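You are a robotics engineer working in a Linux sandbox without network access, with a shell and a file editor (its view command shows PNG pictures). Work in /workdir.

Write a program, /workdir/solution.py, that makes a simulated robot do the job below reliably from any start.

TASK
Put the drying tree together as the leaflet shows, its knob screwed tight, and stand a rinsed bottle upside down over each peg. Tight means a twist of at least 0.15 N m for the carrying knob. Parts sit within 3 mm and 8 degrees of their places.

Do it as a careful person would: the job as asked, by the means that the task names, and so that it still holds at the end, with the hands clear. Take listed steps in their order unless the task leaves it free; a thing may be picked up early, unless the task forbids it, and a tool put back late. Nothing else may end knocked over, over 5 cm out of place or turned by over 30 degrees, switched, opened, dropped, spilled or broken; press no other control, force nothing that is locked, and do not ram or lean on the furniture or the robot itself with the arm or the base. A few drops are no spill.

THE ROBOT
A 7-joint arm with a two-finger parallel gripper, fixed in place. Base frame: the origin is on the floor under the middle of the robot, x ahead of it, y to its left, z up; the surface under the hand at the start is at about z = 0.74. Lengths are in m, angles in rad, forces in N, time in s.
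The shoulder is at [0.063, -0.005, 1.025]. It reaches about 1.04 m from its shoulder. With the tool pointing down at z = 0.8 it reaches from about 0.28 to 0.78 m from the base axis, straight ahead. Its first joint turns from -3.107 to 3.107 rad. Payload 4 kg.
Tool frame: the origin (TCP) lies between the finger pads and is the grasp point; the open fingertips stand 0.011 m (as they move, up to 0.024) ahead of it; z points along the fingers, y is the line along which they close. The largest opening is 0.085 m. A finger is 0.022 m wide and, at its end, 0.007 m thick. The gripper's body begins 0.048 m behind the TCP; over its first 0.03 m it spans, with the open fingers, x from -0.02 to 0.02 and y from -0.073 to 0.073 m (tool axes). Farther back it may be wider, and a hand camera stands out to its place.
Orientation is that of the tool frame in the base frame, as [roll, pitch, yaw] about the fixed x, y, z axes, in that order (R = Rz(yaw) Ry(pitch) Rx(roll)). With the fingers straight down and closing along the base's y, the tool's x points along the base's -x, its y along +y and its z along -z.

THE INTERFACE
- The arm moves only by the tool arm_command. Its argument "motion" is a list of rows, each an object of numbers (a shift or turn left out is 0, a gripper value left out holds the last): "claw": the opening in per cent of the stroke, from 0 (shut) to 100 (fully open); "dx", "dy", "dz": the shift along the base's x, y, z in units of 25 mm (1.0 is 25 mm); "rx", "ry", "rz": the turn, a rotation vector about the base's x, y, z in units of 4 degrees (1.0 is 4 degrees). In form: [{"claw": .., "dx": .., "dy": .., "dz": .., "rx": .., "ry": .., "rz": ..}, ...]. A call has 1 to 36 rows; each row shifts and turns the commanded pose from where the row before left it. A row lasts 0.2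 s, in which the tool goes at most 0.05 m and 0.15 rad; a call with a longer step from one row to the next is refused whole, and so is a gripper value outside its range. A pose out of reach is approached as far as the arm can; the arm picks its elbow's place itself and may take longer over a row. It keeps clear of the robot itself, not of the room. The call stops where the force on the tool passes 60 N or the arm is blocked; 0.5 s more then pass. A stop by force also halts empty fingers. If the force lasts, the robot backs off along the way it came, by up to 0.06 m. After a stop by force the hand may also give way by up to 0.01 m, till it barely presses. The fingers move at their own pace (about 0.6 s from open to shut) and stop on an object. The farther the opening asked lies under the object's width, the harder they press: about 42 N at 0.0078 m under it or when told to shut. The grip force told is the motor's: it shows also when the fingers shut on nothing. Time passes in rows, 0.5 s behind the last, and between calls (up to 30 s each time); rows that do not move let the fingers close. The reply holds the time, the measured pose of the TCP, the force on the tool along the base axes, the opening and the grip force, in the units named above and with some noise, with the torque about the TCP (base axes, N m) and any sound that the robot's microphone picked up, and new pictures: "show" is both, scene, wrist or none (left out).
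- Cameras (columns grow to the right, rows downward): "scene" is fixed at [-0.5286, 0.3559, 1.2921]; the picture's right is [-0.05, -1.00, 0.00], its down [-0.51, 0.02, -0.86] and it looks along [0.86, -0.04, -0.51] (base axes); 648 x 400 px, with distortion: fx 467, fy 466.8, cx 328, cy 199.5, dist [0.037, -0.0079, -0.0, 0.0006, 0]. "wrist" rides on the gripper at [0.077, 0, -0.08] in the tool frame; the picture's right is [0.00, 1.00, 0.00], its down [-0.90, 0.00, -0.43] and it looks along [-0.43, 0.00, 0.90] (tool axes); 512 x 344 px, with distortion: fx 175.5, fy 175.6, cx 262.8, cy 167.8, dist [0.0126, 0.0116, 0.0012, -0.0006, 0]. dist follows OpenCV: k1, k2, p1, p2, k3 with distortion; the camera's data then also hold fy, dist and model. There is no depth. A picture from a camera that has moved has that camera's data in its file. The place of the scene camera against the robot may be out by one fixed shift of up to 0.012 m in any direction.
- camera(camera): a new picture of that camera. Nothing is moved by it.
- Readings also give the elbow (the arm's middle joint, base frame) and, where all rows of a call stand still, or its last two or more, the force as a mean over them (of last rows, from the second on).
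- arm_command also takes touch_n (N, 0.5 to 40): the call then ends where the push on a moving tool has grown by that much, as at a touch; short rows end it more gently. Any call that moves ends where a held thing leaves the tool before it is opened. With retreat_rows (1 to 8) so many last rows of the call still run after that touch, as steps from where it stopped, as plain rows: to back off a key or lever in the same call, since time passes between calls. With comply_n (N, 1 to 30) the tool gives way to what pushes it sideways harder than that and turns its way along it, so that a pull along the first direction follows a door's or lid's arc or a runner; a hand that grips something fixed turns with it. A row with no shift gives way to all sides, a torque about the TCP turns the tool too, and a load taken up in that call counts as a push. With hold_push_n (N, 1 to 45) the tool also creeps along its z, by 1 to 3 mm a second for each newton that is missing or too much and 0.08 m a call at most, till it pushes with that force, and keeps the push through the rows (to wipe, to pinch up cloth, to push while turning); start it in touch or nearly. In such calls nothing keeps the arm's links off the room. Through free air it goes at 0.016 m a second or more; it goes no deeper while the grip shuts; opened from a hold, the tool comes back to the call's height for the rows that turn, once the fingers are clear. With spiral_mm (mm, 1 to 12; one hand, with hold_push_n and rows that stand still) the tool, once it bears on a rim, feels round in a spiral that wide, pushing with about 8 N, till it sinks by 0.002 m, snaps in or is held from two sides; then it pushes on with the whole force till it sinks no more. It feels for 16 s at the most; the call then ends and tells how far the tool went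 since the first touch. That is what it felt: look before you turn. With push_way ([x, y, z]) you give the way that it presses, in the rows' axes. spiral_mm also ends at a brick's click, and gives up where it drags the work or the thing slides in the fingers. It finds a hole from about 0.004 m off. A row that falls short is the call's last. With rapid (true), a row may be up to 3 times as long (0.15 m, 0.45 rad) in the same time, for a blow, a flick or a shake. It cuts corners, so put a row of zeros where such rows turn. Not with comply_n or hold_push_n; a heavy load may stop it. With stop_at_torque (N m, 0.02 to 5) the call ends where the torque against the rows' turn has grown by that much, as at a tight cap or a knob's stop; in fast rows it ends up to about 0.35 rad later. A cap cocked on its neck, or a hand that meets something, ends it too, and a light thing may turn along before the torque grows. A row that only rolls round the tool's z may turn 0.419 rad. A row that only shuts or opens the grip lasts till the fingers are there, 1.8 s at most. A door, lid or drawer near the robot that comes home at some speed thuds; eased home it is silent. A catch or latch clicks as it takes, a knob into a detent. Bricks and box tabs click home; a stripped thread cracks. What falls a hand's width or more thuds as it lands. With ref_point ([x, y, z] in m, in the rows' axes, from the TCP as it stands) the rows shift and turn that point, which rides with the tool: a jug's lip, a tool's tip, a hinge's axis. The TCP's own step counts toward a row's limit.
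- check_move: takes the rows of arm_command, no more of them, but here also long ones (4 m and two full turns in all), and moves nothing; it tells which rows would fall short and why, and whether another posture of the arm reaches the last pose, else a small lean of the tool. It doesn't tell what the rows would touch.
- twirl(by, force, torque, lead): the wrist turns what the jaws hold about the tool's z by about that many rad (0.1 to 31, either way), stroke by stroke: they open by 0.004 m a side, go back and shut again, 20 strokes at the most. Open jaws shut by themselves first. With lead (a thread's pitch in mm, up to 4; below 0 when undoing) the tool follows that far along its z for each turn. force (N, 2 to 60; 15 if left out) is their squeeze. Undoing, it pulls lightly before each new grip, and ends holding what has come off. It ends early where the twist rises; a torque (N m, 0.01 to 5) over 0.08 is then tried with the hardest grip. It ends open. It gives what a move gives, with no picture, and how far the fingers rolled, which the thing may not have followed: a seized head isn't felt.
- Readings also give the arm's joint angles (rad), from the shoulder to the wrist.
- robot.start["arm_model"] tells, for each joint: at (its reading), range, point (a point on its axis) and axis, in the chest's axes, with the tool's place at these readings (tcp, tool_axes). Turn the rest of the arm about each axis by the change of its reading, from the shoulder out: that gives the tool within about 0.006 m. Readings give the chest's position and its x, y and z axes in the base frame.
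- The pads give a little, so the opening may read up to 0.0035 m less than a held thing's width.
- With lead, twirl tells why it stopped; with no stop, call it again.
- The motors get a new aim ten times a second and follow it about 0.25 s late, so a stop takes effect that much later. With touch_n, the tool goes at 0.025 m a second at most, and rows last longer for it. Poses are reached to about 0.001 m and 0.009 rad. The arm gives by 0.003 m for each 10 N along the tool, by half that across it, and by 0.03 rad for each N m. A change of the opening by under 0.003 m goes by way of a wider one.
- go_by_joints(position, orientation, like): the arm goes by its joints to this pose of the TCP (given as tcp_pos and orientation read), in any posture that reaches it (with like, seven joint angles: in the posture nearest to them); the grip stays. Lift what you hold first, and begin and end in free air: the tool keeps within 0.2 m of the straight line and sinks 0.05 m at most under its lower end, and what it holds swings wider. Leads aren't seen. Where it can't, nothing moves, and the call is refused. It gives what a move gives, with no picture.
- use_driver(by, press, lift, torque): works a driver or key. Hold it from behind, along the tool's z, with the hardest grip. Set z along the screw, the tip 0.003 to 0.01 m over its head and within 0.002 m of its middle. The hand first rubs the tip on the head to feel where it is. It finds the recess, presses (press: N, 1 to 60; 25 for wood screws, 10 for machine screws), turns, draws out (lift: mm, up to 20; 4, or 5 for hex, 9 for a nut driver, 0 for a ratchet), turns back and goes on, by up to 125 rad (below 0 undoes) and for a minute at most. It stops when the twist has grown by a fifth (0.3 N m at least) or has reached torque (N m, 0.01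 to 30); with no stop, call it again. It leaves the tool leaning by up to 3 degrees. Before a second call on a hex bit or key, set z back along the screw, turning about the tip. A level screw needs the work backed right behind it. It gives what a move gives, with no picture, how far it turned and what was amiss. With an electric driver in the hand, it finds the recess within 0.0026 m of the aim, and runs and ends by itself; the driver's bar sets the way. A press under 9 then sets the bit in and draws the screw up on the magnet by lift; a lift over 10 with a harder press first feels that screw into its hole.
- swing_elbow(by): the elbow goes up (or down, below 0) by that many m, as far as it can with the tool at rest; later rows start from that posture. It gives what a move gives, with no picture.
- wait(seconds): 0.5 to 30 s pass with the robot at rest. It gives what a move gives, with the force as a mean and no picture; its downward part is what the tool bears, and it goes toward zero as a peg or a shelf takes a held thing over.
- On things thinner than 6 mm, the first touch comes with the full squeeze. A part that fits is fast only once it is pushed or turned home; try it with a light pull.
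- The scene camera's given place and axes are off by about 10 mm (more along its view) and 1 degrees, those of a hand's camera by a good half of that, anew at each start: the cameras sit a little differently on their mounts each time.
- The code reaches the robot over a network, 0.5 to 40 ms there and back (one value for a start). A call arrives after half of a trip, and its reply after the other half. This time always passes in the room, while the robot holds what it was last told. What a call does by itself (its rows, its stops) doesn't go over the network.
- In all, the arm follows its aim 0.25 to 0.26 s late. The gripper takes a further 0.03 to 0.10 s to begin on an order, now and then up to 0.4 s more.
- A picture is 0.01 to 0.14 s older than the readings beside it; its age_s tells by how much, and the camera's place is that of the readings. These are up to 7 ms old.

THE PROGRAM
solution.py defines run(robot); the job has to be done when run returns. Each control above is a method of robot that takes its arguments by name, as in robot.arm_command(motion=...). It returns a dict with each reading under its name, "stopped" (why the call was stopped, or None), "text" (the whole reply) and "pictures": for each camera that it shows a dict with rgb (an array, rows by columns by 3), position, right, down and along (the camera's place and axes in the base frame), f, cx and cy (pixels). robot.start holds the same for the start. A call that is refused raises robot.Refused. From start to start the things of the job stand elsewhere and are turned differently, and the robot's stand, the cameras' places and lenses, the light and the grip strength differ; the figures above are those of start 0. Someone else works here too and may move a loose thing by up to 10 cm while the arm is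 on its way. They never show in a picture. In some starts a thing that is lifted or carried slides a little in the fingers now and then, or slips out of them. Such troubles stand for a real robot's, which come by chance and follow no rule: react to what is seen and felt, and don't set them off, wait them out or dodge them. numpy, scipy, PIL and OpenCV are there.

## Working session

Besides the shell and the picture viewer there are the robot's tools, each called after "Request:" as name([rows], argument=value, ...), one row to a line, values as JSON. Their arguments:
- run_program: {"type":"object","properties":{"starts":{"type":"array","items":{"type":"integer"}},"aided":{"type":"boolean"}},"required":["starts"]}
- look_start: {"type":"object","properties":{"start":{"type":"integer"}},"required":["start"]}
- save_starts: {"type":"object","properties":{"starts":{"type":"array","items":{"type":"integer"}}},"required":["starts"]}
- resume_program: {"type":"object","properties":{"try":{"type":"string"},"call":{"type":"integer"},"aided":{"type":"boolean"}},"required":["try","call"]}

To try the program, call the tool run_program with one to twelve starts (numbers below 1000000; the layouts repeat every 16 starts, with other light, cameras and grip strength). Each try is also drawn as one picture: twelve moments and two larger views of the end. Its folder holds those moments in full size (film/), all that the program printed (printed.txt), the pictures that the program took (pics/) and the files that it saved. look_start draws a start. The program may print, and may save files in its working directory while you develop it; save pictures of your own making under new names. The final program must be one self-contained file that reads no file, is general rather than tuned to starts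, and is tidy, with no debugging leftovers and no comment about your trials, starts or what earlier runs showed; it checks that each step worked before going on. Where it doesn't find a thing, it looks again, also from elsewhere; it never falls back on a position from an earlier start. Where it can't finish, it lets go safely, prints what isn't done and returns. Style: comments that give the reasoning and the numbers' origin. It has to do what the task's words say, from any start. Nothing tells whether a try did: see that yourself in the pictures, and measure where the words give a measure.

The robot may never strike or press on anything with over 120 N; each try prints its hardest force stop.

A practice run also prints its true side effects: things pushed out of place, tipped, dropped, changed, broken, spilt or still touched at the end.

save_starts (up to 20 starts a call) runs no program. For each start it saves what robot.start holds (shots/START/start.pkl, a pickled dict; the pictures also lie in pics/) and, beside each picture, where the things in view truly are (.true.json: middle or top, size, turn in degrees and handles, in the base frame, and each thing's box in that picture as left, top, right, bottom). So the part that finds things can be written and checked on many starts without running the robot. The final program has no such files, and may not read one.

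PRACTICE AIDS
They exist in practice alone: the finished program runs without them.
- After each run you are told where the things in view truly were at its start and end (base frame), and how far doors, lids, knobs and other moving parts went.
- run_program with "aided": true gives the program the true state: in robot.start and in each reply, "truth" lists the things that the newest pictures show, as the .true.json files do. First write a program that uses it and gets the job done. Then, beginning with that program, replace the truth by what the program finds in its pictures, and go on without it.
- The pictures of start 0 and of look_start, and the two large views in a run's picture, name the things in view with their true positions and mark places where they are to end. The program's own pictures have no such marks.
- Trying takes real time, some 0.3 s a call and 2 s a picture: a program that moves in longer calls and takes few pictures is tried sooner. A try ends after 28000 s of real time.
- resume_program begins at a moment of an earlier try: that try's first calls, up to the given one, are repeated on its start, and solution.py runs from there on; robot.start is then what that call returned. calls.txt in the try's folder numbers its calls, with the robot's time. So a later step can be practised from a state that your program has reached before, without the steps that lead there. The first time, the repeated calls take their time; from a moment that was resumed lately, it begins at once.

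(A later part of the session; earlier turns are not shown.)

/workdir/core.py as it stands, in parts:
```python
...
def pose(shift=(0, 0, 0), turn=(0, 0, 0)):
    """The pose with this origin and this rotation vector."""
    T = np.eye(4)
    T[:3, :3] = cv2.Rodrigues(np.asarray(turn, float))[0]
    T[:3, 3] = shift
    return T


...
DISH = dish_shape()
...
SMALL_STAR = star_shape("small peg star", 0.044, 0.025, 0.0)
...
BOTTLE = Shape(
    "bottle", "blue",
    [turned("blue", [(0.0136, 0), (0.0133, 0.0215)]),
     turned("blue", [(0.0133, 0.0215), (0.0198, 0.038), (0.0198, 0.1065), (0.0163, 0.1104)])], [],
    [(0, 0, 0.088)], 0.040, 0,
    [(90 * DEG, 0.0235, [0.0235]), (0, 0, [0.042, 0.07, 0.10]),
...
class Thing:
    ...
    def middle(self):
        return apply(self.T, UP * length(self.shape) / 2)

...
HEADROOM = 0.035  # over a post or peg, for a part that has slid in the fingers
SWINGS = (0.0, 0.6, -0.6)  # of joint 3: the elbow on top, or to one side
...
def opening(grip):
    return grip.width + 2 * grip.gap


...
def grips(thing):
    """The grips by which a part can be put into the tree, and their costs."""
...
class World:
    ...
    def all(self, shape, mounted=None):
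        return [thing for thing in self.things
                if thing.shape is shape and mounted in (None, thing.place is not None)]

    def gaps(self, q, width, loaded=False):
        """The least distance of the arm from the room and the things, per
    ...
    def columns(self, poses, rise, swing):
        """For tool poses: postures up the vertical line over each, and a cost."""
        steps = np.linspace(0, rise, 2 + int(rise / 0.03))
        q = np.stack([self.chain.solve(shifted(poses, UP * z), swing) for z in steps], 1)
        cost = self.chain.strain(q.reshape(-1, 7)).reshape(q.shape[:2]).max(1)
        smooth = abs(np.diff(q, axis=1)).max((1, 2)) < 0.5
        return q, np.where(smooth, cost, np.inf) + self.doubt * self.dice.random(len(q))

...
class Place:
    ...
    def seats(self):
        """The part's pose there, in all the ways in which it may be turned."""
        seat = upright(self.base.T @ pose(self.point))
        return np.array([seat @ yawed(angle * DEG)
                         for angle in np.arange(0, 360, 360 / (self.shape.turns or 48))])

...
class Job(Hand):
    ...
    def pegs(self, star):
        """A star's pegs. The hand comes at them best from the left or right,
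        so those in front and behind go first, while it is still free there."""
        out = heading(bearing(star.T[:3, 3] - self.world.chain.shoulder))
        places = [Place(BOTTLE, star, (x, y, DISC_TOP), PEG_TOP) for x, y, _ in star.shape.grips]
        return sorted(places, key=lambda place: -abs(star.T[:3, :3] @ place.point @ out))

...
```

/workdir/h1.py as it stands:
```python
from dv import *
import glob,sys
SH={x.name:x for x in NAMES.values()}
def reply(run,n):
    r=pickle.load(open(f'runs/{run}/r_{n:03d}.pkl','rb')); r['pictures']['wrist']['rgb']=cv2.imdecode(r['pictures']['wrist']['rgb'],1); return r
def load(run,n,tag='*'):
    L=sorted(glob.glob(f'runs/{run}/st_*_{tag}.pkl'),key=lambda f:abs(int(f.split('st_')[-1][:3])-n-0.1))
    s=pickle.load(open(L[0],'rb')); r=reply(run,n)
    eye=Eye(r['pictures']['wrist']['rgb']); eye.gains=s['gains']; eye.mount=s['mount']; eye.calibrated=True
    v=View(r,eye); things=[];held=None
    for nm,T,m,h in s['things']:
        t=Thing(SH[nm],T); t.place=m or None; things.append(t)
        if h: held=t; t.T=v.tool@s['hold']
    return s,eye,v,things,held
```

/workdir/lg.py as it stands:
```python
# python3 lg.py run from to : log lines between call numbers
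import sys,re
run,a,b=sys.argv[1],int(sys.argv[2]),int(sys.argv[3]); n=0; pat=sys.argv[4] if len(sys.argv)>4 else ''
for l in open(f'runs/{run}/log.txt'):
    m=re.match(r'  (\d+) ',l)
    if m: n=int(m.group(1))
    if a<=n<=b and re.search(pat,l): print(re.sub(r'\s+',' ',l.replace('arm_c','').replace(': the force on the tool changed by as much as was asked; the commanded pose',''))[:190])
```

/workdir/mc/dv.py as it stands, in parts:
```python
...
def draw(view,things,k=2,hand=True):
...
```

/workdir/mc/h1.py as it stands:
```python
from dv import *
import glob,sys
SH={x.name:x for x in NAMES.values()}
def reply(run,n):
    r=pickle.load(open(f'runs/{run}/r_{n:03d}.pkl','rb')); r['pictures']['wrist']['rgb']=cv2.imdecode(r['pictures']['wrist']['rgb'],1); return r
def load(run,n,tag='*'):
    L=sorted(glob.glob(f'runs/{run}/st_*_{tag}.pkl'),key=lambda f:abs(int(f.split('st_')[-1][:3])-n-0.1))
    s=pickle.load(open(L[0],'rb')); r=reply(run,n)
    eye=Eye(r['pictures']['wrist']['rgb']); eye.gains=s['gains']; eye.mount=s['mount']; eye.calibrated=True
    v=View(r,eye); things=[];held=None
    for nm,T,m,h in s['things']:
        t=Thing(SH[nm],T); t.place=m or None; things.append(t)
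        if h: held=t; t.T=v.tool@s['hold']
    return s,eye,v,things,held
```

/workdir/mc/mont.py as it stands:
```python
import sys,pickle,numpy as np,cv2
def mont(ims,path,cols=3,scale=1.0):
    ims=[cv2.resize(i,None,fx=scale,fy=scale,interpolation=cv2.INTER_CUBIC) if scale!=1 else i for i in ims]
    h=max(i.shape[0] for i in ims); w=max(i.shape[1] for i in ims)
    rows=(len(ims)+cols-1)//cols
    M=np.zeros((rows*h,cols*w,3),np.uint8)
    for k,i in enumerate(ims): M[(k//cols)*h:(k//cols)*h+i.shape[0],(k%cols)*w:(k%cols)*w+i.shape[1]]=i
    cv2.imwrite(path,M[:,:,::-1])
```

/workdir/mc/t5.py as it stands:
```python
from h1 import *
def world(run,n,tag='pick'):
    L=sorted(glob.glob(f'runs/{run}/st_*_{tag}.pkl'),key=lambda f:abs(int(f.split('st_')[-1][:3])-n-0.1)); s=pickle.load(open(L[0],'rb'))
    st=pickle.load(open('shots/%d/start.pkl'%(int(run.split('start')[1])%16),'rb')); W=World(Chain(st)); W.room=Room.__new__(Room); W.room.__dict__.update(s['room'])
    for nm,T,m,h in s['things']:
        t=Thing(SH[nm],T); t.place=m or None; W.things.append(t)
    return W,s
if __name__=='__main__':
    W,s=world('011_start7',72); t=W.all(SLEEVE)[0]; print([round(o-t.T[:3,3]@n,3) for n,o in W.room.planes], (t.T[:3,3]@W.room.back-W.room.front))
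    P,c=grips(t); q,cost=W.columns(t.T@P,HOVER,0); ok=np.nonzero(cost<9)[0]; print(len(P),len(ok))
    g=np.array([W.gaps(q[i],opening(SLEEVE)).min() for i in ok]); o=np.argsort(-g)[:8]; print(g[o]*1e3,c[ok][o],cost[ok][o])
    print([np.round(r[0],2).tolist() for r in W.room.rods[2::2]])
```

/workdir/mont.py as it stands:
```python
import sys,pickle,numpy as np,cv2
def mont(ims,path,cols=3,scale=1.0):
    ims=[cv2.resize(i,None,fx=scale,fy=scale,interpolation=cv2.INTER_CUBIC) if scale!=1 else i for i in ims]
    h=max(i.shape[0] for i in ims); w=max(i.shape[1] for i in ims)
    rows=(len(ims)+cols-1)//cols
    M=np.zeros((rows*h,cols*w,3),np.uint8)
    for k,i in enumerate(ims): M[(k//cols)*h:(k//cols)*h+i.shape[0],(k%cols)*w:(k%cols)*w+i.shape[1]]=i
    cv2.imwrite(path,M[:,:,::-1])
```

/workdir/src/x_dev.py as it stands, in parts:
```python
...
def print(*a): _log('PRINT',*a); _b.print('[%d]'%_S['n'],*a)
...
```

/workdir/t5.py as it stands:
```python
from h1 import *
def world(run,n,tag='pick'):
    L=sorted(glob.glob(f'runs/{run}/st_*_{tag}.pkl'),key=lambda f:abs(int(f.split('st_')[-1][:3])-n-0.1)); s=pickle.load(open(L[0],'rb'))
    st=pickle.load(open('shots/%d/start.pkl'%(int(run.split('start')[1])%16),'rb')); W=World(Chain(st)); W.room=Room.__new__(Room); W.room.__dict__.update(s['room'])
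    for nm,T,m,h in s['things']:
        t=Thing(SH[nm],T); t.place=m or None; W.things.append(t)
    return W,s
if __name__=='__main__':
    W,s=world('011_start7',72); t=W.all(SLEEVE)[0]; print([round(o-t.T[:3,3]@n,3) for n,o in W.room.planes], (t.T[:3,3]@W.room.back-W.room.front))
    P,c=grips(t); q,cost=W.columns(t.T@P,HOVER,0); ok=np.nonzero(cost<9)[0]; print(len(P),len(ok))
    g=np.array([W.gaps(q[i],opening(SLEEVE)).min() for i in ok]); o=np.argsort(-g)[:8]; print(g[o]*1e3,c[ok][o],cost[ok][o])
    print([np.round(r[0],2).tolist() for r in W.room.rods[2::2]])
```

```bash
cd /workdir && cat > t23.py <<'EOF'
from t5 import *
import sys
def mk(run,n):
    W,s=world(run,n); job=Job.__new__(Job); job.world=W; job.things=W.things; job.dish=W.all(DISH)[0]
    return job,W,s
def margins(job,W,pl):
    # best gap over all bottle grips (of the first loose bottle) at this place
    t=W.all(BOTTLE,mounted=False)[0]; G,c=grips(t); puts=pl.seats()[None]@G.pose[:,None]; out=[]
    for sw in SWINGS:
        P=puts.reshape(-1,4,4); P=P[P[:,2,2]<.1]
        q,cost=W.columns(P,pl.depth+HEADROOM,sw); ok=np.nonzero(cost<99)[0]
        g=np.array([W.gaps(q[i],opening(G)).min() for i in ok]) if len(ok) else np.array([0])
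        out.append('%d ok, %d>7mm, best %.1f'%(len(ok),(g>.007).sum(),g.max()*1e3))
    return out
if __name__=='__main__':
    job,W,s=mk(sys.argv[1],int(sys.argv[2])); print(s['n'],job.dish.T[:3,3],[ (t.shape.name[:5],(t.middle()*1e3).round()) for t in W.things if t.place])
    star=W.all(SMALL_STAR)[0]
    for pl in job.pegs(star): print(pl.point,(pl.seats()[0][:3,3]-job.dish.T[:3,3]).round(3),margins(job,W,pl))
    print([round(o-job.dish.T[:3,3]@n,3) for n,o in W.room.planes],W.room.back,[np.round(r[0],2).tolist() for r in W.room.rods[3::2]])
EOF
ls runs/015_start7/st_[23]*pick*; OMP_NUM_THREADS=1 python3 t23.py 015_start7 290;  OMP_NUM_THREADS=1 python3 t23.py 015_start7 330
```

```text
runs/015_start7/st_218_pick.pkl
runs/015_start7/st_253_pick.pkl
runs/015_start7/st_284_pick.pkl
runs/015_start7/st_309_pick.pkl
runs/015_start7/st_327_pick.pkl
runs/015_start7/st_343_pick.pkl
runs/015_start7/st_360_pick.pkl
runs/015_start7/st_379_pick.pkl
runs/015_start7/st_396_pick.pkl
284 [0.45 0.36 0.74] [('large', array([453., 361., 793.])), ('small', array([453., 361., 894.])), ('bottl', array([453., 275., 824.])), ('bottl', array([366., 362., 824.])), ('bottl', array([455., 448., 824.])), ('carry', array([452., 361., 923.])), ('bottl', array([539., 362., 824.])), ('space', array([452., 361., 827.]))]
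[-0.04  0.    0.01] [-0.03 -0.03  0.13] ['516 ok, 297>7mm, best 62.7', '456 ok, 141>7mm, best 61.9', '474 ok, 309>7mm, best 65.4']
[0.04 0.   0.01] [0.03 0.03 0.13] ['606 ok, 78>7mm, best 16.8', '537 ok, 78>7mm, best 18.2', '534 ok, 72>7mm, best 16.8']
[0.   0.04 0.01] [-0.03  0.03  0.13] ['555 ok, 336>7mm, best 70.9', '495 ok, 186>7mm, best 61.3', '507 ok, 270>7mm, best 70.9']
[-0.   -0.04  0.01] [ 0.03 -0.03  0.13] ['564 ok, 351>7mm, best 71.0', '498 ok, 270>7mm, best 70.9', '510 ok, 348>7mm, best 71.0']
[np.float64(-0.0), np.float64(0.312), np.float64(0.526), np.float64(1.289)] [0.71 0.71 0.  ] [[-0.29, 1.29, 0.74], [-0.27, 1.27, 0.74], [-0.26, 1.26, 0.74], [-0.25, 1.24, 0.74], [-0.23, 1.23, 0.74], [-0.22, 1.22, 0.74], [-0.2, 1.2, 0.74], [-0.19, 1.19, 0.74], [-0.17, 1.18, 0.74], [-0.15, 1.17, 0.74], [-0.14, 1.15, 0.74], [-0.12, 1.15, 0.74], [-0.11, 1.12, 0.74], [-0.1, 1.11, 0.74], [-0.09, 1.09, 0.74], [-0.07, 1.08, 0.74], [-0.06, 1.06, 0.74], [-0.05, 1.05, 0.74], [-0.03, 1.03, 0.74], [-0.02, 1.02, 0.74], [-0.0, 1.01, 0.74], [0.01, 0.99, 0.74], [0.02, 0.98, 0.74], [0.04, 0.96, 0.74], [0.05, 0.95, 0.74], [0.07, 0.94, 0.74], [0.08, 0.92, 0.74], [0.1, 0.91, 0.74], [0.11, 0.89, 0.74], [0.12, 0.88, 0.74], [0.14, 0.86, 0.74], [0.15, 0.85, 0.74], [0.17, 0.84, 0.74], [0.18, 0.82, 0.74], [0.19, 0.81, 0.74], [0.59, 0.41, 0.74], [0.6, 0.4, 0.74], [0.62, 0.38, 0.74], [0.63, 0.37, 0.74], [0.65, 0.36, 0.74], [0.66, 0.34, 0.74], [0.68, 0.33, 0.74], [0.69, 0.31, 0.74], [0.7, 0.3, 0.74], [0.72, 0.28, 0.74], [0.73, 0.27, 0.74], [0.75, 0.26, 0.74], [0.76, 0.24, 0.74], [0.77, 0.23, 0.74], [0.79, 0.21, 0.74], [0.8, 0.2, 0.74], [0.82, 0.19, 0.74], [0.83, 0.17, 0.74], [0.84, 0.16, 0.74], [0.86, 0.14, 0.74], [0.87, 0.13, 0.74], [0.89, 0.11, 0.74], [0.9, 0.1, 0.74], [0.95, 0.12, 0.74]]
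327 [0.45 0.36 0.74] [('large', array([453., 361., 793.])), ('small', array([453., 361., 894.])), ('bottl', array([416., 331., 925.])), ('bottl', array([453., 275., 824.])), ('bottl', array([366., 362., 824.])), ('bottl', array([455., 448., 824.])), ('carry', array([452., 361., 923.])), ('bottl', array([539., 362., 824.])), ('space', array([452., 361., 827.]))]
[-0.04  0.    0.01] [-0.03 -0.03  0.13] ['525 ok, 138>7mm, best 15.9', '456 ok, 0>7mm, best 6.3', '474 ok, 129>7mm, best 15.9']
[0.04 0.   0.01] [0.03 0.03 0.13] ['600 ok, 0>7mm, best 2.2', '531 ok, 0>7mm, best 2.2', '528 ok, 0>7mm, best 2.9']
[0.   0.04 0.01] [-0.03  0.03  0.13] ['561 ok, 201>7mm, best 60.7', '492 ok, 144>7mm, best 60.7', '507 ok, 108>7mm, best 43.0']
[-0.   -0.04  0.01] [ 0.03 -0.03  0.13] ['564 ok, 207>7mm, best 65.0', '498 ok, 114>7mm, best 51.5', '510 ok, 243>7mm, best 70.7']
[np.float64(-0.0), np.float64(0.312), np.float64(0.526), np.float64(1.289)] [0.71 0.71 0.  ] [[-0.29, 1.29, 0.74], [-0.27, 1.27, 0.74], [-0.26, 1.26, 0.74], [-0.25, 1.24, 0.74], [-0.23, 1.23, 0.74], [-0.22, 1.22, 0.74], [-0.2, 1.2, 0.74], [-0.19, 1.19, 0.74], [-0.17, 1.18, 0.74], [-0.15, 1.17, 0.74], [-0.14, 1.15, 0.74], [-0.12, 1.15, 0.74], [-0.11, 1.12, 0.74], [-0.1, 1.11, 0.74], [-0.09, 1.09, 0.74], [-0.07, 1.08, 0.74], [-0.06, 1.06, 0.74], [-0.05, 1.05, 0.74], [-0.03, 1.03, 0.74], [-0.02, 1.02, 0.74], [-0.0, 1.01, 0.74], [0.01, 0.99, 0.74], [0.02, 0.98, 0.74], [0.04, 0.96, 0.74], [0.05, 0.95, 0.74], [0.07, 0.94, 0.74], [0.08, 0.92, 0.74], [0.1, 0.91, 0.74], [0.11, 0.89, 0.74], [0.12, 0.88, 0.74], [0.14, 0.86, 0.74], [0.15, 0.85, 0.74], [0.17, 0.84, 0.74], [0.18, 0.82, 0.74], [0.19, 0.81, 0.74], [0.59, 0.41, 0.74], [0.6, 0.4, 0.74], [0.62, 0.38, 0.74], [0.63, 0.37, 0.74], [0.65, 0.36, 0.74], [0.66, 0.34, 0.74], [0.68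, 0.33, 0.74], [0.69, 0.31, 0.74], [0.7, 0.3, 0.74], [0.72, 0.28, 0.74], [0.73, 0.27, 0.74], [0.75, 0.26, 0.74], [0.76, 0.24, 0.74], [0.77, 0.23, 0.74], [0.79, 0.21, 0.74], [0.8, 0.2, 0.74], [0.82, 0.19, 0.74], [0.83, 0.17, 0.74], [0.84, 0.16, 0.74], [0.86, 0.14, 0.74], [0.87, 0.13, 0.74], [0.89, 0.11, 0.74], [0.9, 0.1, 0.74], [0.95, 0.12, 0.74]]
```

```bash
cd /workdir && for s in 15 8 3; do echo == $s; python3 lg.py 015_start$s 0 2000 'TAKE|PUT|SHIFT|FINISH|PRINT|BIASED|DROP|RECOVER|SEARCH' | cut -c1-120 | awk 'NR>8' | head -48; done
```

```text
== 15
SEARCH missing [] 
SHIFT spacer sleeve 
TAKE spacer sleeve [ 511.8 -281.8 754.1] lean 90 real 364s 
TAKE spacer sleeve [455.5 384.9 776. ] lean 0 real 402s 
PUT at [ 0. 0. 52.] slant 0 camz 0.00 
TAKE small peg star [625.1 64.4 771. ] lean 0 real 458s 
PUT at [ 0. 0. 122.] slant 0 camz -0.00 
TAKE carrying knob [ 321.9 -594.5 774.3] lean 0 real 495s 
PUT at [ 0. 0. 154.] slant 20 camz -0.35 
TAKE bottle [ 367.8 -490.2 764.1] lean 90 real 695s 
PUT at [-60.8 60.8 7.5] slant 70 camz -0.94 
TAKE bottle [ 368.4 -430.2 763.9] lean 90 real 752s 
BIASED [-2.8 -0.1 0. ] 
PUT at [ 58. -60.9 7.5] slant 55 camz -0.82 
TAKE bottle [ 368.5 -370.4 763.9] lean 90 real 811s 
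DROPPED bottle [ 367.4 -370.2 763.9] 
PUT at [-60.8 -60.8 7.5] slant 55 camz -0.82 
PRINT Trouble: the bottle slipped out of the fingers 
RECOVER [ 365.4 -173.5 914.1] 
SEARCH missing [] 
TAKE bottle [421.3 249. 763.7] lean 90 real 872s 
BIASED [0.1 2.8 0. ] 
PUT at [-60.7 -58. 7.5] slant 62 camz -0.88 
TAKE bottle [ 370.8 -371. 762.4] lean 90 real 941s 
PUT at [60.8 60.8 7.5] slant 55 camz -0.82 
FINISH 
FINISH 
TAKE bottle [ 484.8 -161.1 824.1] lean 0 real 1047s 
PUT at [ 60.8 -60.8 7.5] slant 10 camz -0.17 
TAKE bottle [ 368.2 -310.4 763.7] lean 90 real 1113s 
PUT at [-44. 0. 7.5] slant 55 camz -0.82 
TAKE bottle [423.1 188.9 763. ] lean 90 real 1181s 
PUT at [44. 0. 7.5] slant 55 camz -0.82 
TAKE bottle [426.4 128.8 763.2] lean 90 real 1254s 
PUT at [ 0. 44. 7.5] slant 55 camz -0.82 
TAKE bottle [427.7 69.4 762.6] lean 90 real 1303s 
BIASED [ 2.5 -1.2 0. ] 
PUT at [ 2.5 -45.2 7.5] slant 55 camz -0.82 
FINISH 
FINISH 
TAKE bottle [ 366.3 -170.8 823.6] lean 0 real 1392s 
PUT at [-60.8 -60.8 7.5] slant 30 camz -0.50 
FINISH 
TAKE bottle [ 428.3 -152.4 923.9] lean 1 real 1467s 
PRINT Trouble: the bottle has moved 
FINISH 
RECOVER [ 407.6 -119.4 795.2] 
SEARCH missing [] 
== 8
SEARCH missing [] 
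SHIFT spacer sleeve 
TAKE spacer sleeve [514.3 260. 754.2] lean 90 real 370s 
TAKE spacer sleeve [686.1 108.4 775.5] lean 0 real 406s 
PUT at [ 0. 0. 52.] slant 0 camz 0.00 
TAKE small peg star [334.4 660.9 771. ] lean 0 real 457s 
PRINT Trouble: the fingers did not close on the small peg star 
RECOVER [334.5 661.1 771. ] 
SEARCH missing [] 
TAKE small peg star [240.9 649.6 771. ] lean 0 real 483s 
PUT at [ 0. 0. 122.] slant 0 camz -0.00 
TAKE carrying knob [399.4 526.6 774.3] lean 0 real 529s 
PUT at [ 0. 0. 154.] slant 0 camz 0.00 
TAKE bottle [ 39.5 632.7 764.1] lean 90 real 732s 
PUT at [-60.8 -60.8 7.5] slant 80 camz -0.98 
TAKE bottle [ 79.4 587.6 763.3] lean 90 real 788s 
PUT at [60.8 60.8 7.5] slant 70 camz -0.94 
TAKE bottle [118.2 542. 763.4] lean 90 real 846s 
PUT at [-60.8 60.8 7.5] slant 62 camz -0.89 
TAKE bottle [156.9 496.4 762.9] lean 90 real 896s 
PUT at [ 60.8 -60.8 7.5] slant 62 camz -0.88 
FINISH 
TAKE bottle [534.8 107.6 763.6] lean 90 real 986s 
BIASED [1.4 2.4 0. ] 
PUT at [45.4 2.4 7.5] slant 55 camz -0.82 
TAKE bottle [492.5 150.2 764. ] lean 90 real 1042s 
PUT at [-44. 0. 7.5] slant 62 camz -0.88 
TAKE bottle [450.1 192.1 763.6] lean 90 real 1090s 
PUT at [ 0. 44. 7.5] slant 71 camz -0.94 
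TAKE bottle [407.4 234.4 763.5] lean 90 real 1148s 
BIASED [-0.5 2.8 0. ] 
PUT at [ -0.5 -41.2 7.5] slant 62 camz -0.88 
FINISH 
FINISH 
TAKE bottle [346.9 429.8 924.3] lean 0 real 1277s 
PRINT Trouble: the bottle is no longer where it was 
FINISH 
RECOVER [346.9 429.8 924.3] 
SEARCH missing [] 
PRINT The tree and all its bottles are up. 
== 3
PUT at [ 0. 0. 154.] slant 0 camz -0.00 
TAKE bottle [ 41.7 590.3 763.9] lean 90 real 611s 
PUT at [ 60.8 -60.8 7.5] slant 70 camz -0.94 
TAKE bottle [ 83.2 546.8 762.7] lean 90 real 666s 
PUT at [-60.8 60.8 7.5] slant 62 camz -0.88 
TAKE bottle [125.2 504. 763.6] lean 90 real 713s 
BIASED [-0.1 2.8 0. ] 
PUT at [-60.9 -58. 7.5] slant 62 camz -0.88 
TAKE bottle [555.8 61.1 764.5] lean 90 real 762s 
PUT at [60.8 60.8 7.5] slant 62 camz -0.88 
FINISH 
FINISH 
TAKE bottle [218.5 339.1 824. ] lean 0 real 851s 
PUT at [-60.8 -60.8 7.5] slant 10 camz -0.17 
TAKE bottle [166.2 460.6 763.1] lean 90 real 916s 
PUT at [-44. 0. 7.5] slant 55 camz -0.82 
TAKE bottle [515.1 105.2 763.7] lean 90 real 988s 
PUT at [44. 0. 7.5] slant 62 camz -0.88 
TAKE bottle [474.8 149.4 764.3] lean 90 real 1037s 
PUT at [ -0. -44. 7.5] slant 62 camz -0.88 
TAKE bottle [433.9 192.9 764. ] lean 90 real 1083s 
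PUT at [ 0. 44. 7.5] slant 62 camz -0.89 
FINISH 
FINISH 
TAKE bottle [330.1 369.4 924.6] lean 0 real 1200s 
PRINT Trouble: the bottle is no longer where it was 
FINISH 
RECOVER [330.1 369.4 924.6] 
SEARCH missing [] 
FINISH 
TAKE bottle [330.2 369.5 924.8] lean 0 real 1289s 
PUT at [44. 0. 7.5] slant 0 camz -0.00 
PRINT The tree and all its bottles are up. 
```

```bash
cd /workdir && grep -n -B14 -A3 "did not close" runs/015_start8/log.txt | cut -c1-200; cat t22.py
```

```text
162-  121 306s arm_c  pic  d [ 0.   0.  -0.6] z270.4 F [-0.2, 0.09, 0.12] w40.9 
163-  TREE drip d [-0.2  0.5 -0. ] lean 0.0/0 yaw -0.5 183/1.00 large  [-1.1  0.7 -0.5] lean 0.4/0 yaw -0.5 214/1.00
164-  TRACK spacer [-0.3  0.5 -0. ] lean 0.0/0 yaw -3.5 14/0.71 off [-0.1  0.  -0. ]
165-TAKE small peg star [334.4 660.9 771. ] lean 0 real 457s
166-  122 308s arm_c claw32   d [0. 0. 0.] z270.4 F [0.0, -0.2, -0.17] w26.8 
167-  123 311s go_by    d [   3.6  224.  -152.7] q [1.18, 1.04, 0.02, 0.75, -0.01, 1.35, -0.19] z117.7 F [0.5, 0.1, -0.7] w26.8 
168-  124 312s arm_c  pic  d [-0.4  0.2  0.5] z118.2 F [-0.12, -0.27, -0.05] w26.8 
169-  TRACK small  [-0.4  0.1  0.1] lean 0.1/0 yaw -0.2 291/0.97
170-  SETTLE small  [-0.5  0.1  0. ] lean 0.0/0 yaw -0.2 289/0.97
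171-  126 313s arm_c    d [ 0.7  0.9 -1.2] res [ 0.4  0.2 -0.9 -0.3  0.3 -0.2] z117.0 F [0.3, 0.7, 0.9] w26.8 
172-  127 317s arm_c   touch d [  0.4  -2.3 -76.8] res [ 0.8 -2.1  2.3  0.2  0.3 -0.2] z40.2 F [0.8, -1.4, 0.0] w26.8 stopped in row 4: the force on the tool changed by as much as was asked; the comma
173-  128 318s arm_c claw0   d [-0.3  0.1  1.3] z41.5 F [0.27, 0.35, -0.01] w0.0 
174-  129 319s arm_c claw32   d [0. 0. 0.] z41.5 F [-0.01, -0.18, -0.12] w26.8 
175-  130 321s arm_c    d [-1.   1.9 77.2] res [-1.   1.9  1.7  0.   0.   0. ] z118.7 F [0.1, -0.4, 0.7] w26.8 
176:PRINT Trouble: the fingers did not close on the small peg star
177-RECOVER [334.5 661.1 771. ]
178-  131 326s go_by    d [  -1.9 -115.7  161.5] q [1.11, 0.64, 0.03, 1.03, -0.02, 1.47, -1.69] z280.2 F [0.4, 0.0, -1.0] w26.8 
179-  132 326s arm_c  pic  d [-0.1  0.1 -0.3] z279.9 F [-0.11, -0.03, 0.01] w26.8 
# replay see_held over recorded grips
from h1 import *
import re
from multiprocessing import Pool
def grips_of(run):
    G=[]; pics=[]
    for l in open(f'runs/{run}/log.txt'):
        m=re.match(r'  (\d+) ',l)
        if m and ' pic ' in l: pics.append(int(m.group(1)))
        if l.startswith('  SEEMING'): G.append([pics[-1]])
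        if l.startswith('  HELD'): G[-1].append(pics[-1])
    return [g for g in G if len(g)>1]
def one(run):
    out=[]
    for g in grips_of(run):
        job=Job.__new__(Job); job.world=W=World.__new__(World); 
        for k,n in enumerate(g):
            s,eye,v,things,held=load(run,max(n,g[1]),'held'); job.eye=eye; job.things=W.things=things; W.held=held; job.dish=things[0]
            if k==0:
                v=View(reply(run,n),eye); W.hold=job.first_hold=s['first']
                r=job.fit_held(v,W.hold,0.004,0.07,8); job.first_score,job.seeming_hold=r[0],r[1]; continue
            f=job.first_hold; bad=''
            try: job.see_held(v)
            except Trouble: bad='TROUBLE'
            U=[u for u in reply(run,n)['truth'] if NAMES.get(u['name']) is held.shape]
            c=apply(held.T,UP*{'green':.031,'white':.035,'red':.034,'blue':.0554}[held.shape.paint])
            u=min(U,key=lambda u:norm(c-u['centre'])); e=(c-u['centre'])*1e3; tl=min(u['tilt'],180-u['tilt'])
            out.append((run,n,held.shape.name[:6],k,norm(e[:2]),e[2],lean(held.T)/DEG,tl,job.first_hold is not f,bad,v.match(held,things)[0]))
    return out
if __name__=='__main__':
    runs=[r[5:] for p in sys.argv[1].split(',') for r in sorted(glob.glob('runs/'+p))]
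    R=sum(Pool(2).map(one,runs,1),[])
    for r in R:
        if r[8] or r[9] or r[4]>2.3 or abs(r[5])>3 or abs(r[6]-r[7])>2.6: print(*r[:4],'xy %.1f z %.1f lean %.1f/%d'%r[4:8],'SLID' if r[8] else '',*r[9:])
    for nm in sorted({r[2] for r in R}):
        a=np.array([r[4:8] for r in R if r[2]==nm]); print(nm,len(a),'xy',np.percentile(a[:,0],[50,90,99]),'z',np.percentile(abs(a[:,1]),[50,90,99]),'lean',np.percentile(abs(a[:,2]-a[:,3]),[50,90,99]))
```

```bash
cd /workdir && for s in 13 0 12; do echo == $s; python3 lg.py 015_start$s 0 2000 'TAKE|PUT|SHIFT|FINISH|PRINT|BIASED|DROP|RECOVER|SEARCH' | cut -c1-120 | awk 'NR>3' | head -28; done; grep -B9 -A2 -m2 "touched something" runs/015_start13/log.txt | cut -c1-220
```

```text
== 13
TAKE spacer sleeve [ 503.9 -184.6 775. ] lean 0 real 301s 
PUT at [ 0. 0. 52.] slant 0 camz 0.00 
TAKE small peg star [611.5 37.8 771. ] lean 0 real 365s 
PUT at [ 0. 0. 122.] slant 0 camz 0.00 
TAKE carrying knob [ 488. -361. 774.3] lean 0 real 412s 
DROPPED carrying knob [ 487.5 -360.2 775. ] 
PUT at [ 0. 0. 154.] slant 0 camz 0.00 
PRINT Trouble: the carrying knob slipped out of the fingers 
RECOVER [398.8 -33.6 971.4] 
SEARCH missing [] 
TAKE carrying knob [ 467.4 -312.5 752.7] lean 90 real 462s 
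PRINT Trouble: the hand touched something on its way to the carrying knob 
RECOVER [ 468. -310.6 752.4] 
SEARCH missing [] 
TAKE carrying knob [ 468. -310.6 752.4] lean 90 real 485s 
PRINT Trouble: the hand touched something on its way to the carrying knob 
RECOVER [ 467.5 -310.6 752.5] 
SEARCH missing [] 
TAKE carrying knob [ 467.5 -310.6 752.5] lean 90 real 508s 
PRINT Trouble: the hand touched something on its way to the carrying knob 
RECOVER [ 467.5 -310.8 752.5] 
SEARCH missing [] 
TAKE carrying knob [ 467.5 -310.8 752.5] lean 90 real 535s 
PRINT Trouble: the hand touched something on its way to the carrying knob 
RECOVER [ 467.9 -310.4 752.4] 
SEARCH missing [] 
TAKE carrying knob [ 467.9 -310.4 752.4] lean 90 real 561s 
PRINT Trouble: the hand touched something on its way to the carrying knob 
== 0
TAKE spacer sleeve [593.5 168.9 775. ] lean 0 real 313s 
PUT at [ 0. 0. 52.] slant 0 camz 0.01 
TAKE small peg star [437.3 525.3 771.1] lean 0 real 357s 
PUT at [ 0. 0. 122.] slant 0 camz -0.00 
TAKE carrying knob [527.6 265.7 774.3] lean 0 real 404s 
DROPPED carrying knob [525.6 267.1 775.6] 
PUT at [ 0. 0. 154.] slant 0 camz 0.01 
PRINT Trouble: the carrying knob slipped out of the fingers 
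RECOVER [311. 359.9 971.1] 
SEARCH missing [] 
SHIFT carrying knob 
TAKE carrying knob [530. 178.1 753.3] lean 90 real 469s 
PRINT Trouble: the hand touched something on its way to the carrying knob 
RECOVER [529.8 179.1 753.1] 
SEARCH missing [] 
SHIFT carrying knob 
TAKE carrying knob [529.8 179.1 753.1] lean 90 real 495s 
PRINT Trouble: the hand touched something on its way to the carrying knob 
RECOVER [529.9 178.8 753. ] 
SEARCH missing [] 
SHIFT carrying knob 
TAKE carrying knob [529.9 178.8 753. ] lean 90 real 528s 
PRINT Trouble: the hand touched something on its way to the carrying knob 
RECOVER [529.7 179.1 753. ] 
SEARCH missing [] 
SHIFT carrying knob 
TAKE carrying knob [529.7 179.1 753. ] lean 90 real 558s 
PRINT Trouble: the hand touched something on its way to the carrying knob 
== 12
TAKE spacer sleeve [593.5 150.4 775. ] lean 0 real 267s 
DROPPED spacer sleeve [592.6 150.3 773.7] 
PUT at [ 0. 0. 52.] slant 0 camz 0.00 
PRINT Trouble: the spacer sleeve slipped out of the fingers 
RECOVER [380.9 290.2 972.1] 
SEARCH missing [] 
TAKE spacer sleeve [565.7 251.5 784.1] lean 11 real 402s 
PRINT Trouble: the spacer sleeve is no longer where it was 
RECOVER [565.7 251.5 784.1] 
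SEARCH missing ['spacer sleeve'] 
SEARCH missing [] 
TAKE spacer sleeve [573.8 245.3 773. ] lean 11 real 595s 
PRINT Trouble: the spacer sleeve is no longer where it was 
RECOVER [573.8 245.3 773. ] 
SEARCH missing ['spacer sleeve'] 
SEARCH missing ['spacer sleeve'] 
SHIFT spacer sleeve 
PRINT Trouble: no spacer sleeve that can be gripped was found 
SEARCH missing ['spacer sleeve'] 
SHIFT spacer sleeve 
PRINT Trouble: no spacer sleeve that can be gripped was found 
SHIFT spacer sleeve 
PRINT Trouble: no spacer sleeve that can be gripped was found 
SHIFT spacer sleeve 
PRINT Trouble: no spacer sleeve that can be gripped was found 
SHIFT spacer sleeve 
PRINT Trouble: no spacer sleeve that can be gripped was found 
SHIFT spacer sleeve 
TAKE carrying knob [ 467.4 -312.5  752.7] lean 90 real 462s
  132 289s arm_c claw45   d [0. 0. 0.] z280.2 F [0.04, 0.16, 0.1] w38.3 
  133 294s go_by    d [  17.2 -147.7 -170.3] q [-0.56, 0.57, 0.03, 1.8, 0.13, 0.64, -0.7] z109.9 F [0.1, 0.4, -0.8] w38.3 
  134 294s arm_c  pic  d [0.  0.1 0.1] z110.0 F [0.2, -0.09, 0.05] w38.3 
  TRACK carryi [ 0.1  0.3 -0.8] lean 90.0/90 82/1.00
  SETTLE carryi [ 0.1  0.2 -0.6] lean 90.0/90 82/1.00
  136 295s arm_c    d [ 1.3  2.  -1.2] res [ 0.4 -0.1 -0.6 -0.2  0.   0. ] z108.8 F [-0.4, 0.4, 0.4] w38.3 
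  137 299s arm_c   touch d [ -0.6  -1.2 -70.6] res [-0.2 -1.3  8.8 -0.3  0.1  0. ] z38.2 F [-0.4, 0.1, 1.9] w38.3 stopped in row 4: the force on the tool changed by as much as was asked; the commanded pose now lies on th
  138 301s arm_c    d [ 0.   1.6 70.6] res [ 0.   1.6  0.   0.1 -0.2 -0.1] z108.8 F [-0.2, 0.2, -0.2] w38.3 
PRINT Trouble: the hand touched something on its way to the carrying knob
RECOVER [ 468.  -310.6  752.4]
  139 304s go_by    d [ 23.9 -74.2 170.9] q [-0.69, 0.61, 0.04, 1.09, -0.02, 1.44, -0.66] z279.7 F [0.5, -0.3, 0.0] w38.3 
--
TAKE carrying knob [ 468.  -310.6  752.4] lean 90 real 485s
  145 317s arm_c claw45   d [0.  0.  0.1] z279.9 F [-0.01, -0.02, 0.18] w38.3 
  146 326s go_by    d [  57.9   72.  -171.8] q [-0.62, 0.65, 0.02, 1.63, -0.02, 0.87, -0.53] z108.1 F [-0.3, 0.1, 0.0] w38.3 
  147 327s arm_c  pic  d [ 0.   0.  -0.2] z107.9 F [-0.21, 0.02, 0.0] w38.3 
  TRACK carryi [-0.6  0.5 -1.1] lean 90.1/90 86/0.92
  SETTLE carryi [-0.4  0.2 -0.5] lean 90.0/90 86/0.92
  149 328s arm_c    d [-1.6 -1.4  0.2] res [-0.8 -1.1  0.2  0.1  0.  -0. ] z108.1 F [0.1, 0.0, 0.4] w38.3 
  150 331s arm_c   touch d [  1.7   0.8 -71.4] res [ 0.9 -0.3  8.8 -0.3 -0.1 -0. ] z36.7 F [0.0, -0.1, 0.5] w38.3 stopped in row 5: the force on the tool changed by as much as was asked; the commanded pose now lies on th
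  151 333s arm_c    d [-0.6  0.8 73.5] res [-0.6  0.8  2.1 -0.1 -0.1  0. ] z110.2 F [-0.8, 0.0, -0.4] w38.3 
PRINT Trouble: the hand touched something on its way to the carrying knob
RECOVER [ 467.5 -310.6  752.5]
  152 336s go_by    d [ 22.8 -72.2 169.3] q [-0.69, 0.62, 0.05, 1.08, -0.03, 1.45, -0.66] z279.5 F [0.0, 0.5, 0.3] w38.3 
```

```bash
cd /workdir && cat dv.py | head -60; grep -m3 -A6 "TAKE carrying knob \[5[23]" runs/015_start0/log.txt | tail -16 | cut -c1-200;  grep -A4 "TAKE spacer sleeve \[5[67]" runs/015_start12/log.txt | cut -c1-200
```

```text
from core import *
from mont import mont
import pickle,time
np.set_printoptions(precision=2,suppress=True,linewidth=170)
NAMES={'drip dish':DISH,'large peg star':LARGE_STAR,'small peg star':SMALL_STAR,'spacer sleeve':SLEEVE,'carrying knob':KNOB,'rinsed bottle':BOTTLE}
def truth_things(tr):
    out=[]
    for t in tr:
        sh=NAMES.get(t['name'])
        if not sh: continue
        c=np.array(t['centre'])
        if sh is BOTTLE and t['tilt']>45:
            T=pose((c[0],c[1],.7635),UP*(t['yaw']+90)*DEG)@pose(turn=(0,np.pi/2,0))@pose((0,0,-.055))
        else: T=pose((c[0],c[1],t['foot_top_z'][0]),UP*t['yaw']*DEG)
        out.append(Thing(sh,T))
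    return out
def draw(view,things,k=2,hand=True):
    im=cv2.resize(np.clip(view.rgb,0,255).astype(np.uint8),None,fx=k,fy=k,interpolation=cv2.INTER_CUBIC).copy()
    if hand:
        cs,_=cv2.findContours(cv2.resize(view.open.astype(np.uint8),None,fx=k,fy=k),cv2.RETR_LIST,cv2.CHAIN_APPROX_SIMPLE); cv2.drawContours(im,cs,-1,(255,255,0),1)
    for t in things:
        l=view.outline(t,view.cover(t,things))
        if not len(l.points): continue
        e=view.edges(l,3)
        for q,m in zip(view.project(l.points)[0],e):
            cv2.circle(im,tuple(((q+.5)*k*8-4).astype(int)),6,(255,0,255) if abs(m)<1.3 else (255,0,0),-1,cv2.LINE_AA,3)
    return im
--
TAKE carrying knob [530.  178.1 753.3] lean 90 real 469s
  125 288s arm_c claw42   d [0. 0. 0.] z280.2 F [0.24, -0.18, -0.07] w36.0 
  126 292s go_by    d [ 120.9 -106.5 -168.1] q [0.37, 0.66, 0.02, 1.59, -0.02, 0.9, -0.98] z112.1 F [0.0, 0.1, -0.1] w36.0 
  127 292s arm_c  pic  d [-0.3  0.1  0. ] z112.1 F [-0.14, 0.15, 0.08] w36.0 
  TRACK carryi [-0.3 -0.8  0.3] lean 90.0/90 84/0.99
  SETTLE carryi [-0.4 -0.8  0.1] lean 90.0/90 84/0.98
  129 294s arm_c    d [ 0.1  0.6 -0.9] res [ 0.1 -0.1 -0.3 -0.3 -0.3  0.1] z111.2 F [0.1, 0.0, -0.7] w36.0 
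--
TAKE carrying knob [529.8 179.1 753.1] lean 90 real 495s
  138 324s arm_c claw42   d [0.  0.  0.1] z280.3 F [-0.03, -0.07, 0.07] w36.0 
  139 334s go_by    d [  -6.5   78.  -168.8] q [0.37, 0.66, 0.02, 1.59, -0.02, 0.89, -0.97] z111.5 F [0.5, 0.4, 0.0] w36.0 
  140 334s arm_c  pic  d [0.1 0.  0.2] z111.7 F [0.07, 0.0, 0.03] w36.0 
  TRACK carryi [-0.3 -1.   0.1] lean 90.0/90 84/0.99
  SETTLE carryi [-0.3 -1.   0. ] lean 90.0/90 84/0.99
  142 335s arm_c    d [0.1 0.1 0. ] res [ 0.4  0.2  0.2 -0.3  0.1 -0.1] z111.7 F [0.3, -0.3, 0.4] w36.0 
TAKE spacer sleeve [565.7 251.5 784.1] lean 11 real 402s
  83 237s arm_c claw47   d [0. 0. 0.] z280.3 F [0.0, -0.01, -0.17] w40.1 
  84 249s go_by    d [ 111.4   71.8 -120.8] q [0.59, 0.67, 0.04, 1.4, 0.19, 1.0, -2.22] z159.5 F [0.5, -0.2, -0.9] w40.1 
  85 249s arm_c  pic  d [ 0.  -0.2  0.1] z159.6 F [0.11, -0.04, -0.1] w40.1 
  TRACK spacer [-16.3  12.5  30.1] lean 11.0/90 yaw 41.6 57/0.19
--
TAKE spacer sleeve [573.8 245.3 773. ] lean 11 real 595s
  117 419s arm_c claw47   d [-0.1  0.   0. ] z279.8 F [-0.1, -0.07, 0.13] w40.1 
  118 423s go_by    d [  62.2    7.9 -131.1] q [0.55, 0.68, 0.02, 1.42, 0.18, 0.96, -2.21] z148.7 F [-0.7, 0.6, 0.4] w40.1 
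  119 424s arm_c  pic  d [-0.1  0.2  0.1] z148.8 F [0.13, -0.33, 0.19] w40.1 
  TRACK spacer [-8.2  6.3 19. ] lean 10.6/90 yaw 41.4 57/0.28
```

```bash
cd /workdir && cat mont.py; cat > h13.py <<'EOF'
from h1 import *
ims=[]
for a in sys.argv[1:]:
    run,n,*tag=a.split(':'); s,eye,v,things,held=load(run,int(n),tag[0] if tag else 'track'); ims.append(draw(v,things,k=2,hand=False))
mont(ims,2,'v/m1.png') if False else None
rows=[np.hstack(ims[i:i+2]) if len(ims[i:i+2])==2 else np.hstack([ims[i],ims[i]*0]) for i in range(0,len(ims),2)]
cv2.imwrite('v/m1.png',np.vstack(rows)[...,::-1])
EOF
python3 h13.py 015_start13:134 015_start0:127 015_start12:85 015_start12:119
```

```text
import sys,pickle,numpy as np,cv2
def mont(ims,path,cols=3,scale=1.0):
    ims=[cv2.resize(i,None,fx=scale,fy=scale,interpolation=cv2.INTER_CUBIC) if scale!=1 else i for i in ims]
    h=max(i.shape[0] for i in ims); w=max(i.shape[1] for i in ims)
    rows=(len(ims)+cols-1)//cols
    M=np.zeros((rows*h,cols*w,3),np.uint8)
    for k,i in enumerate(ims): M[(k//cols)*h:(k//cols)*h+i.shape[0],(k%cols)*w:(k%cols)*w+i.shape[1]]=i
    cv2.imwrite(path,M[:,:,::-1])
```

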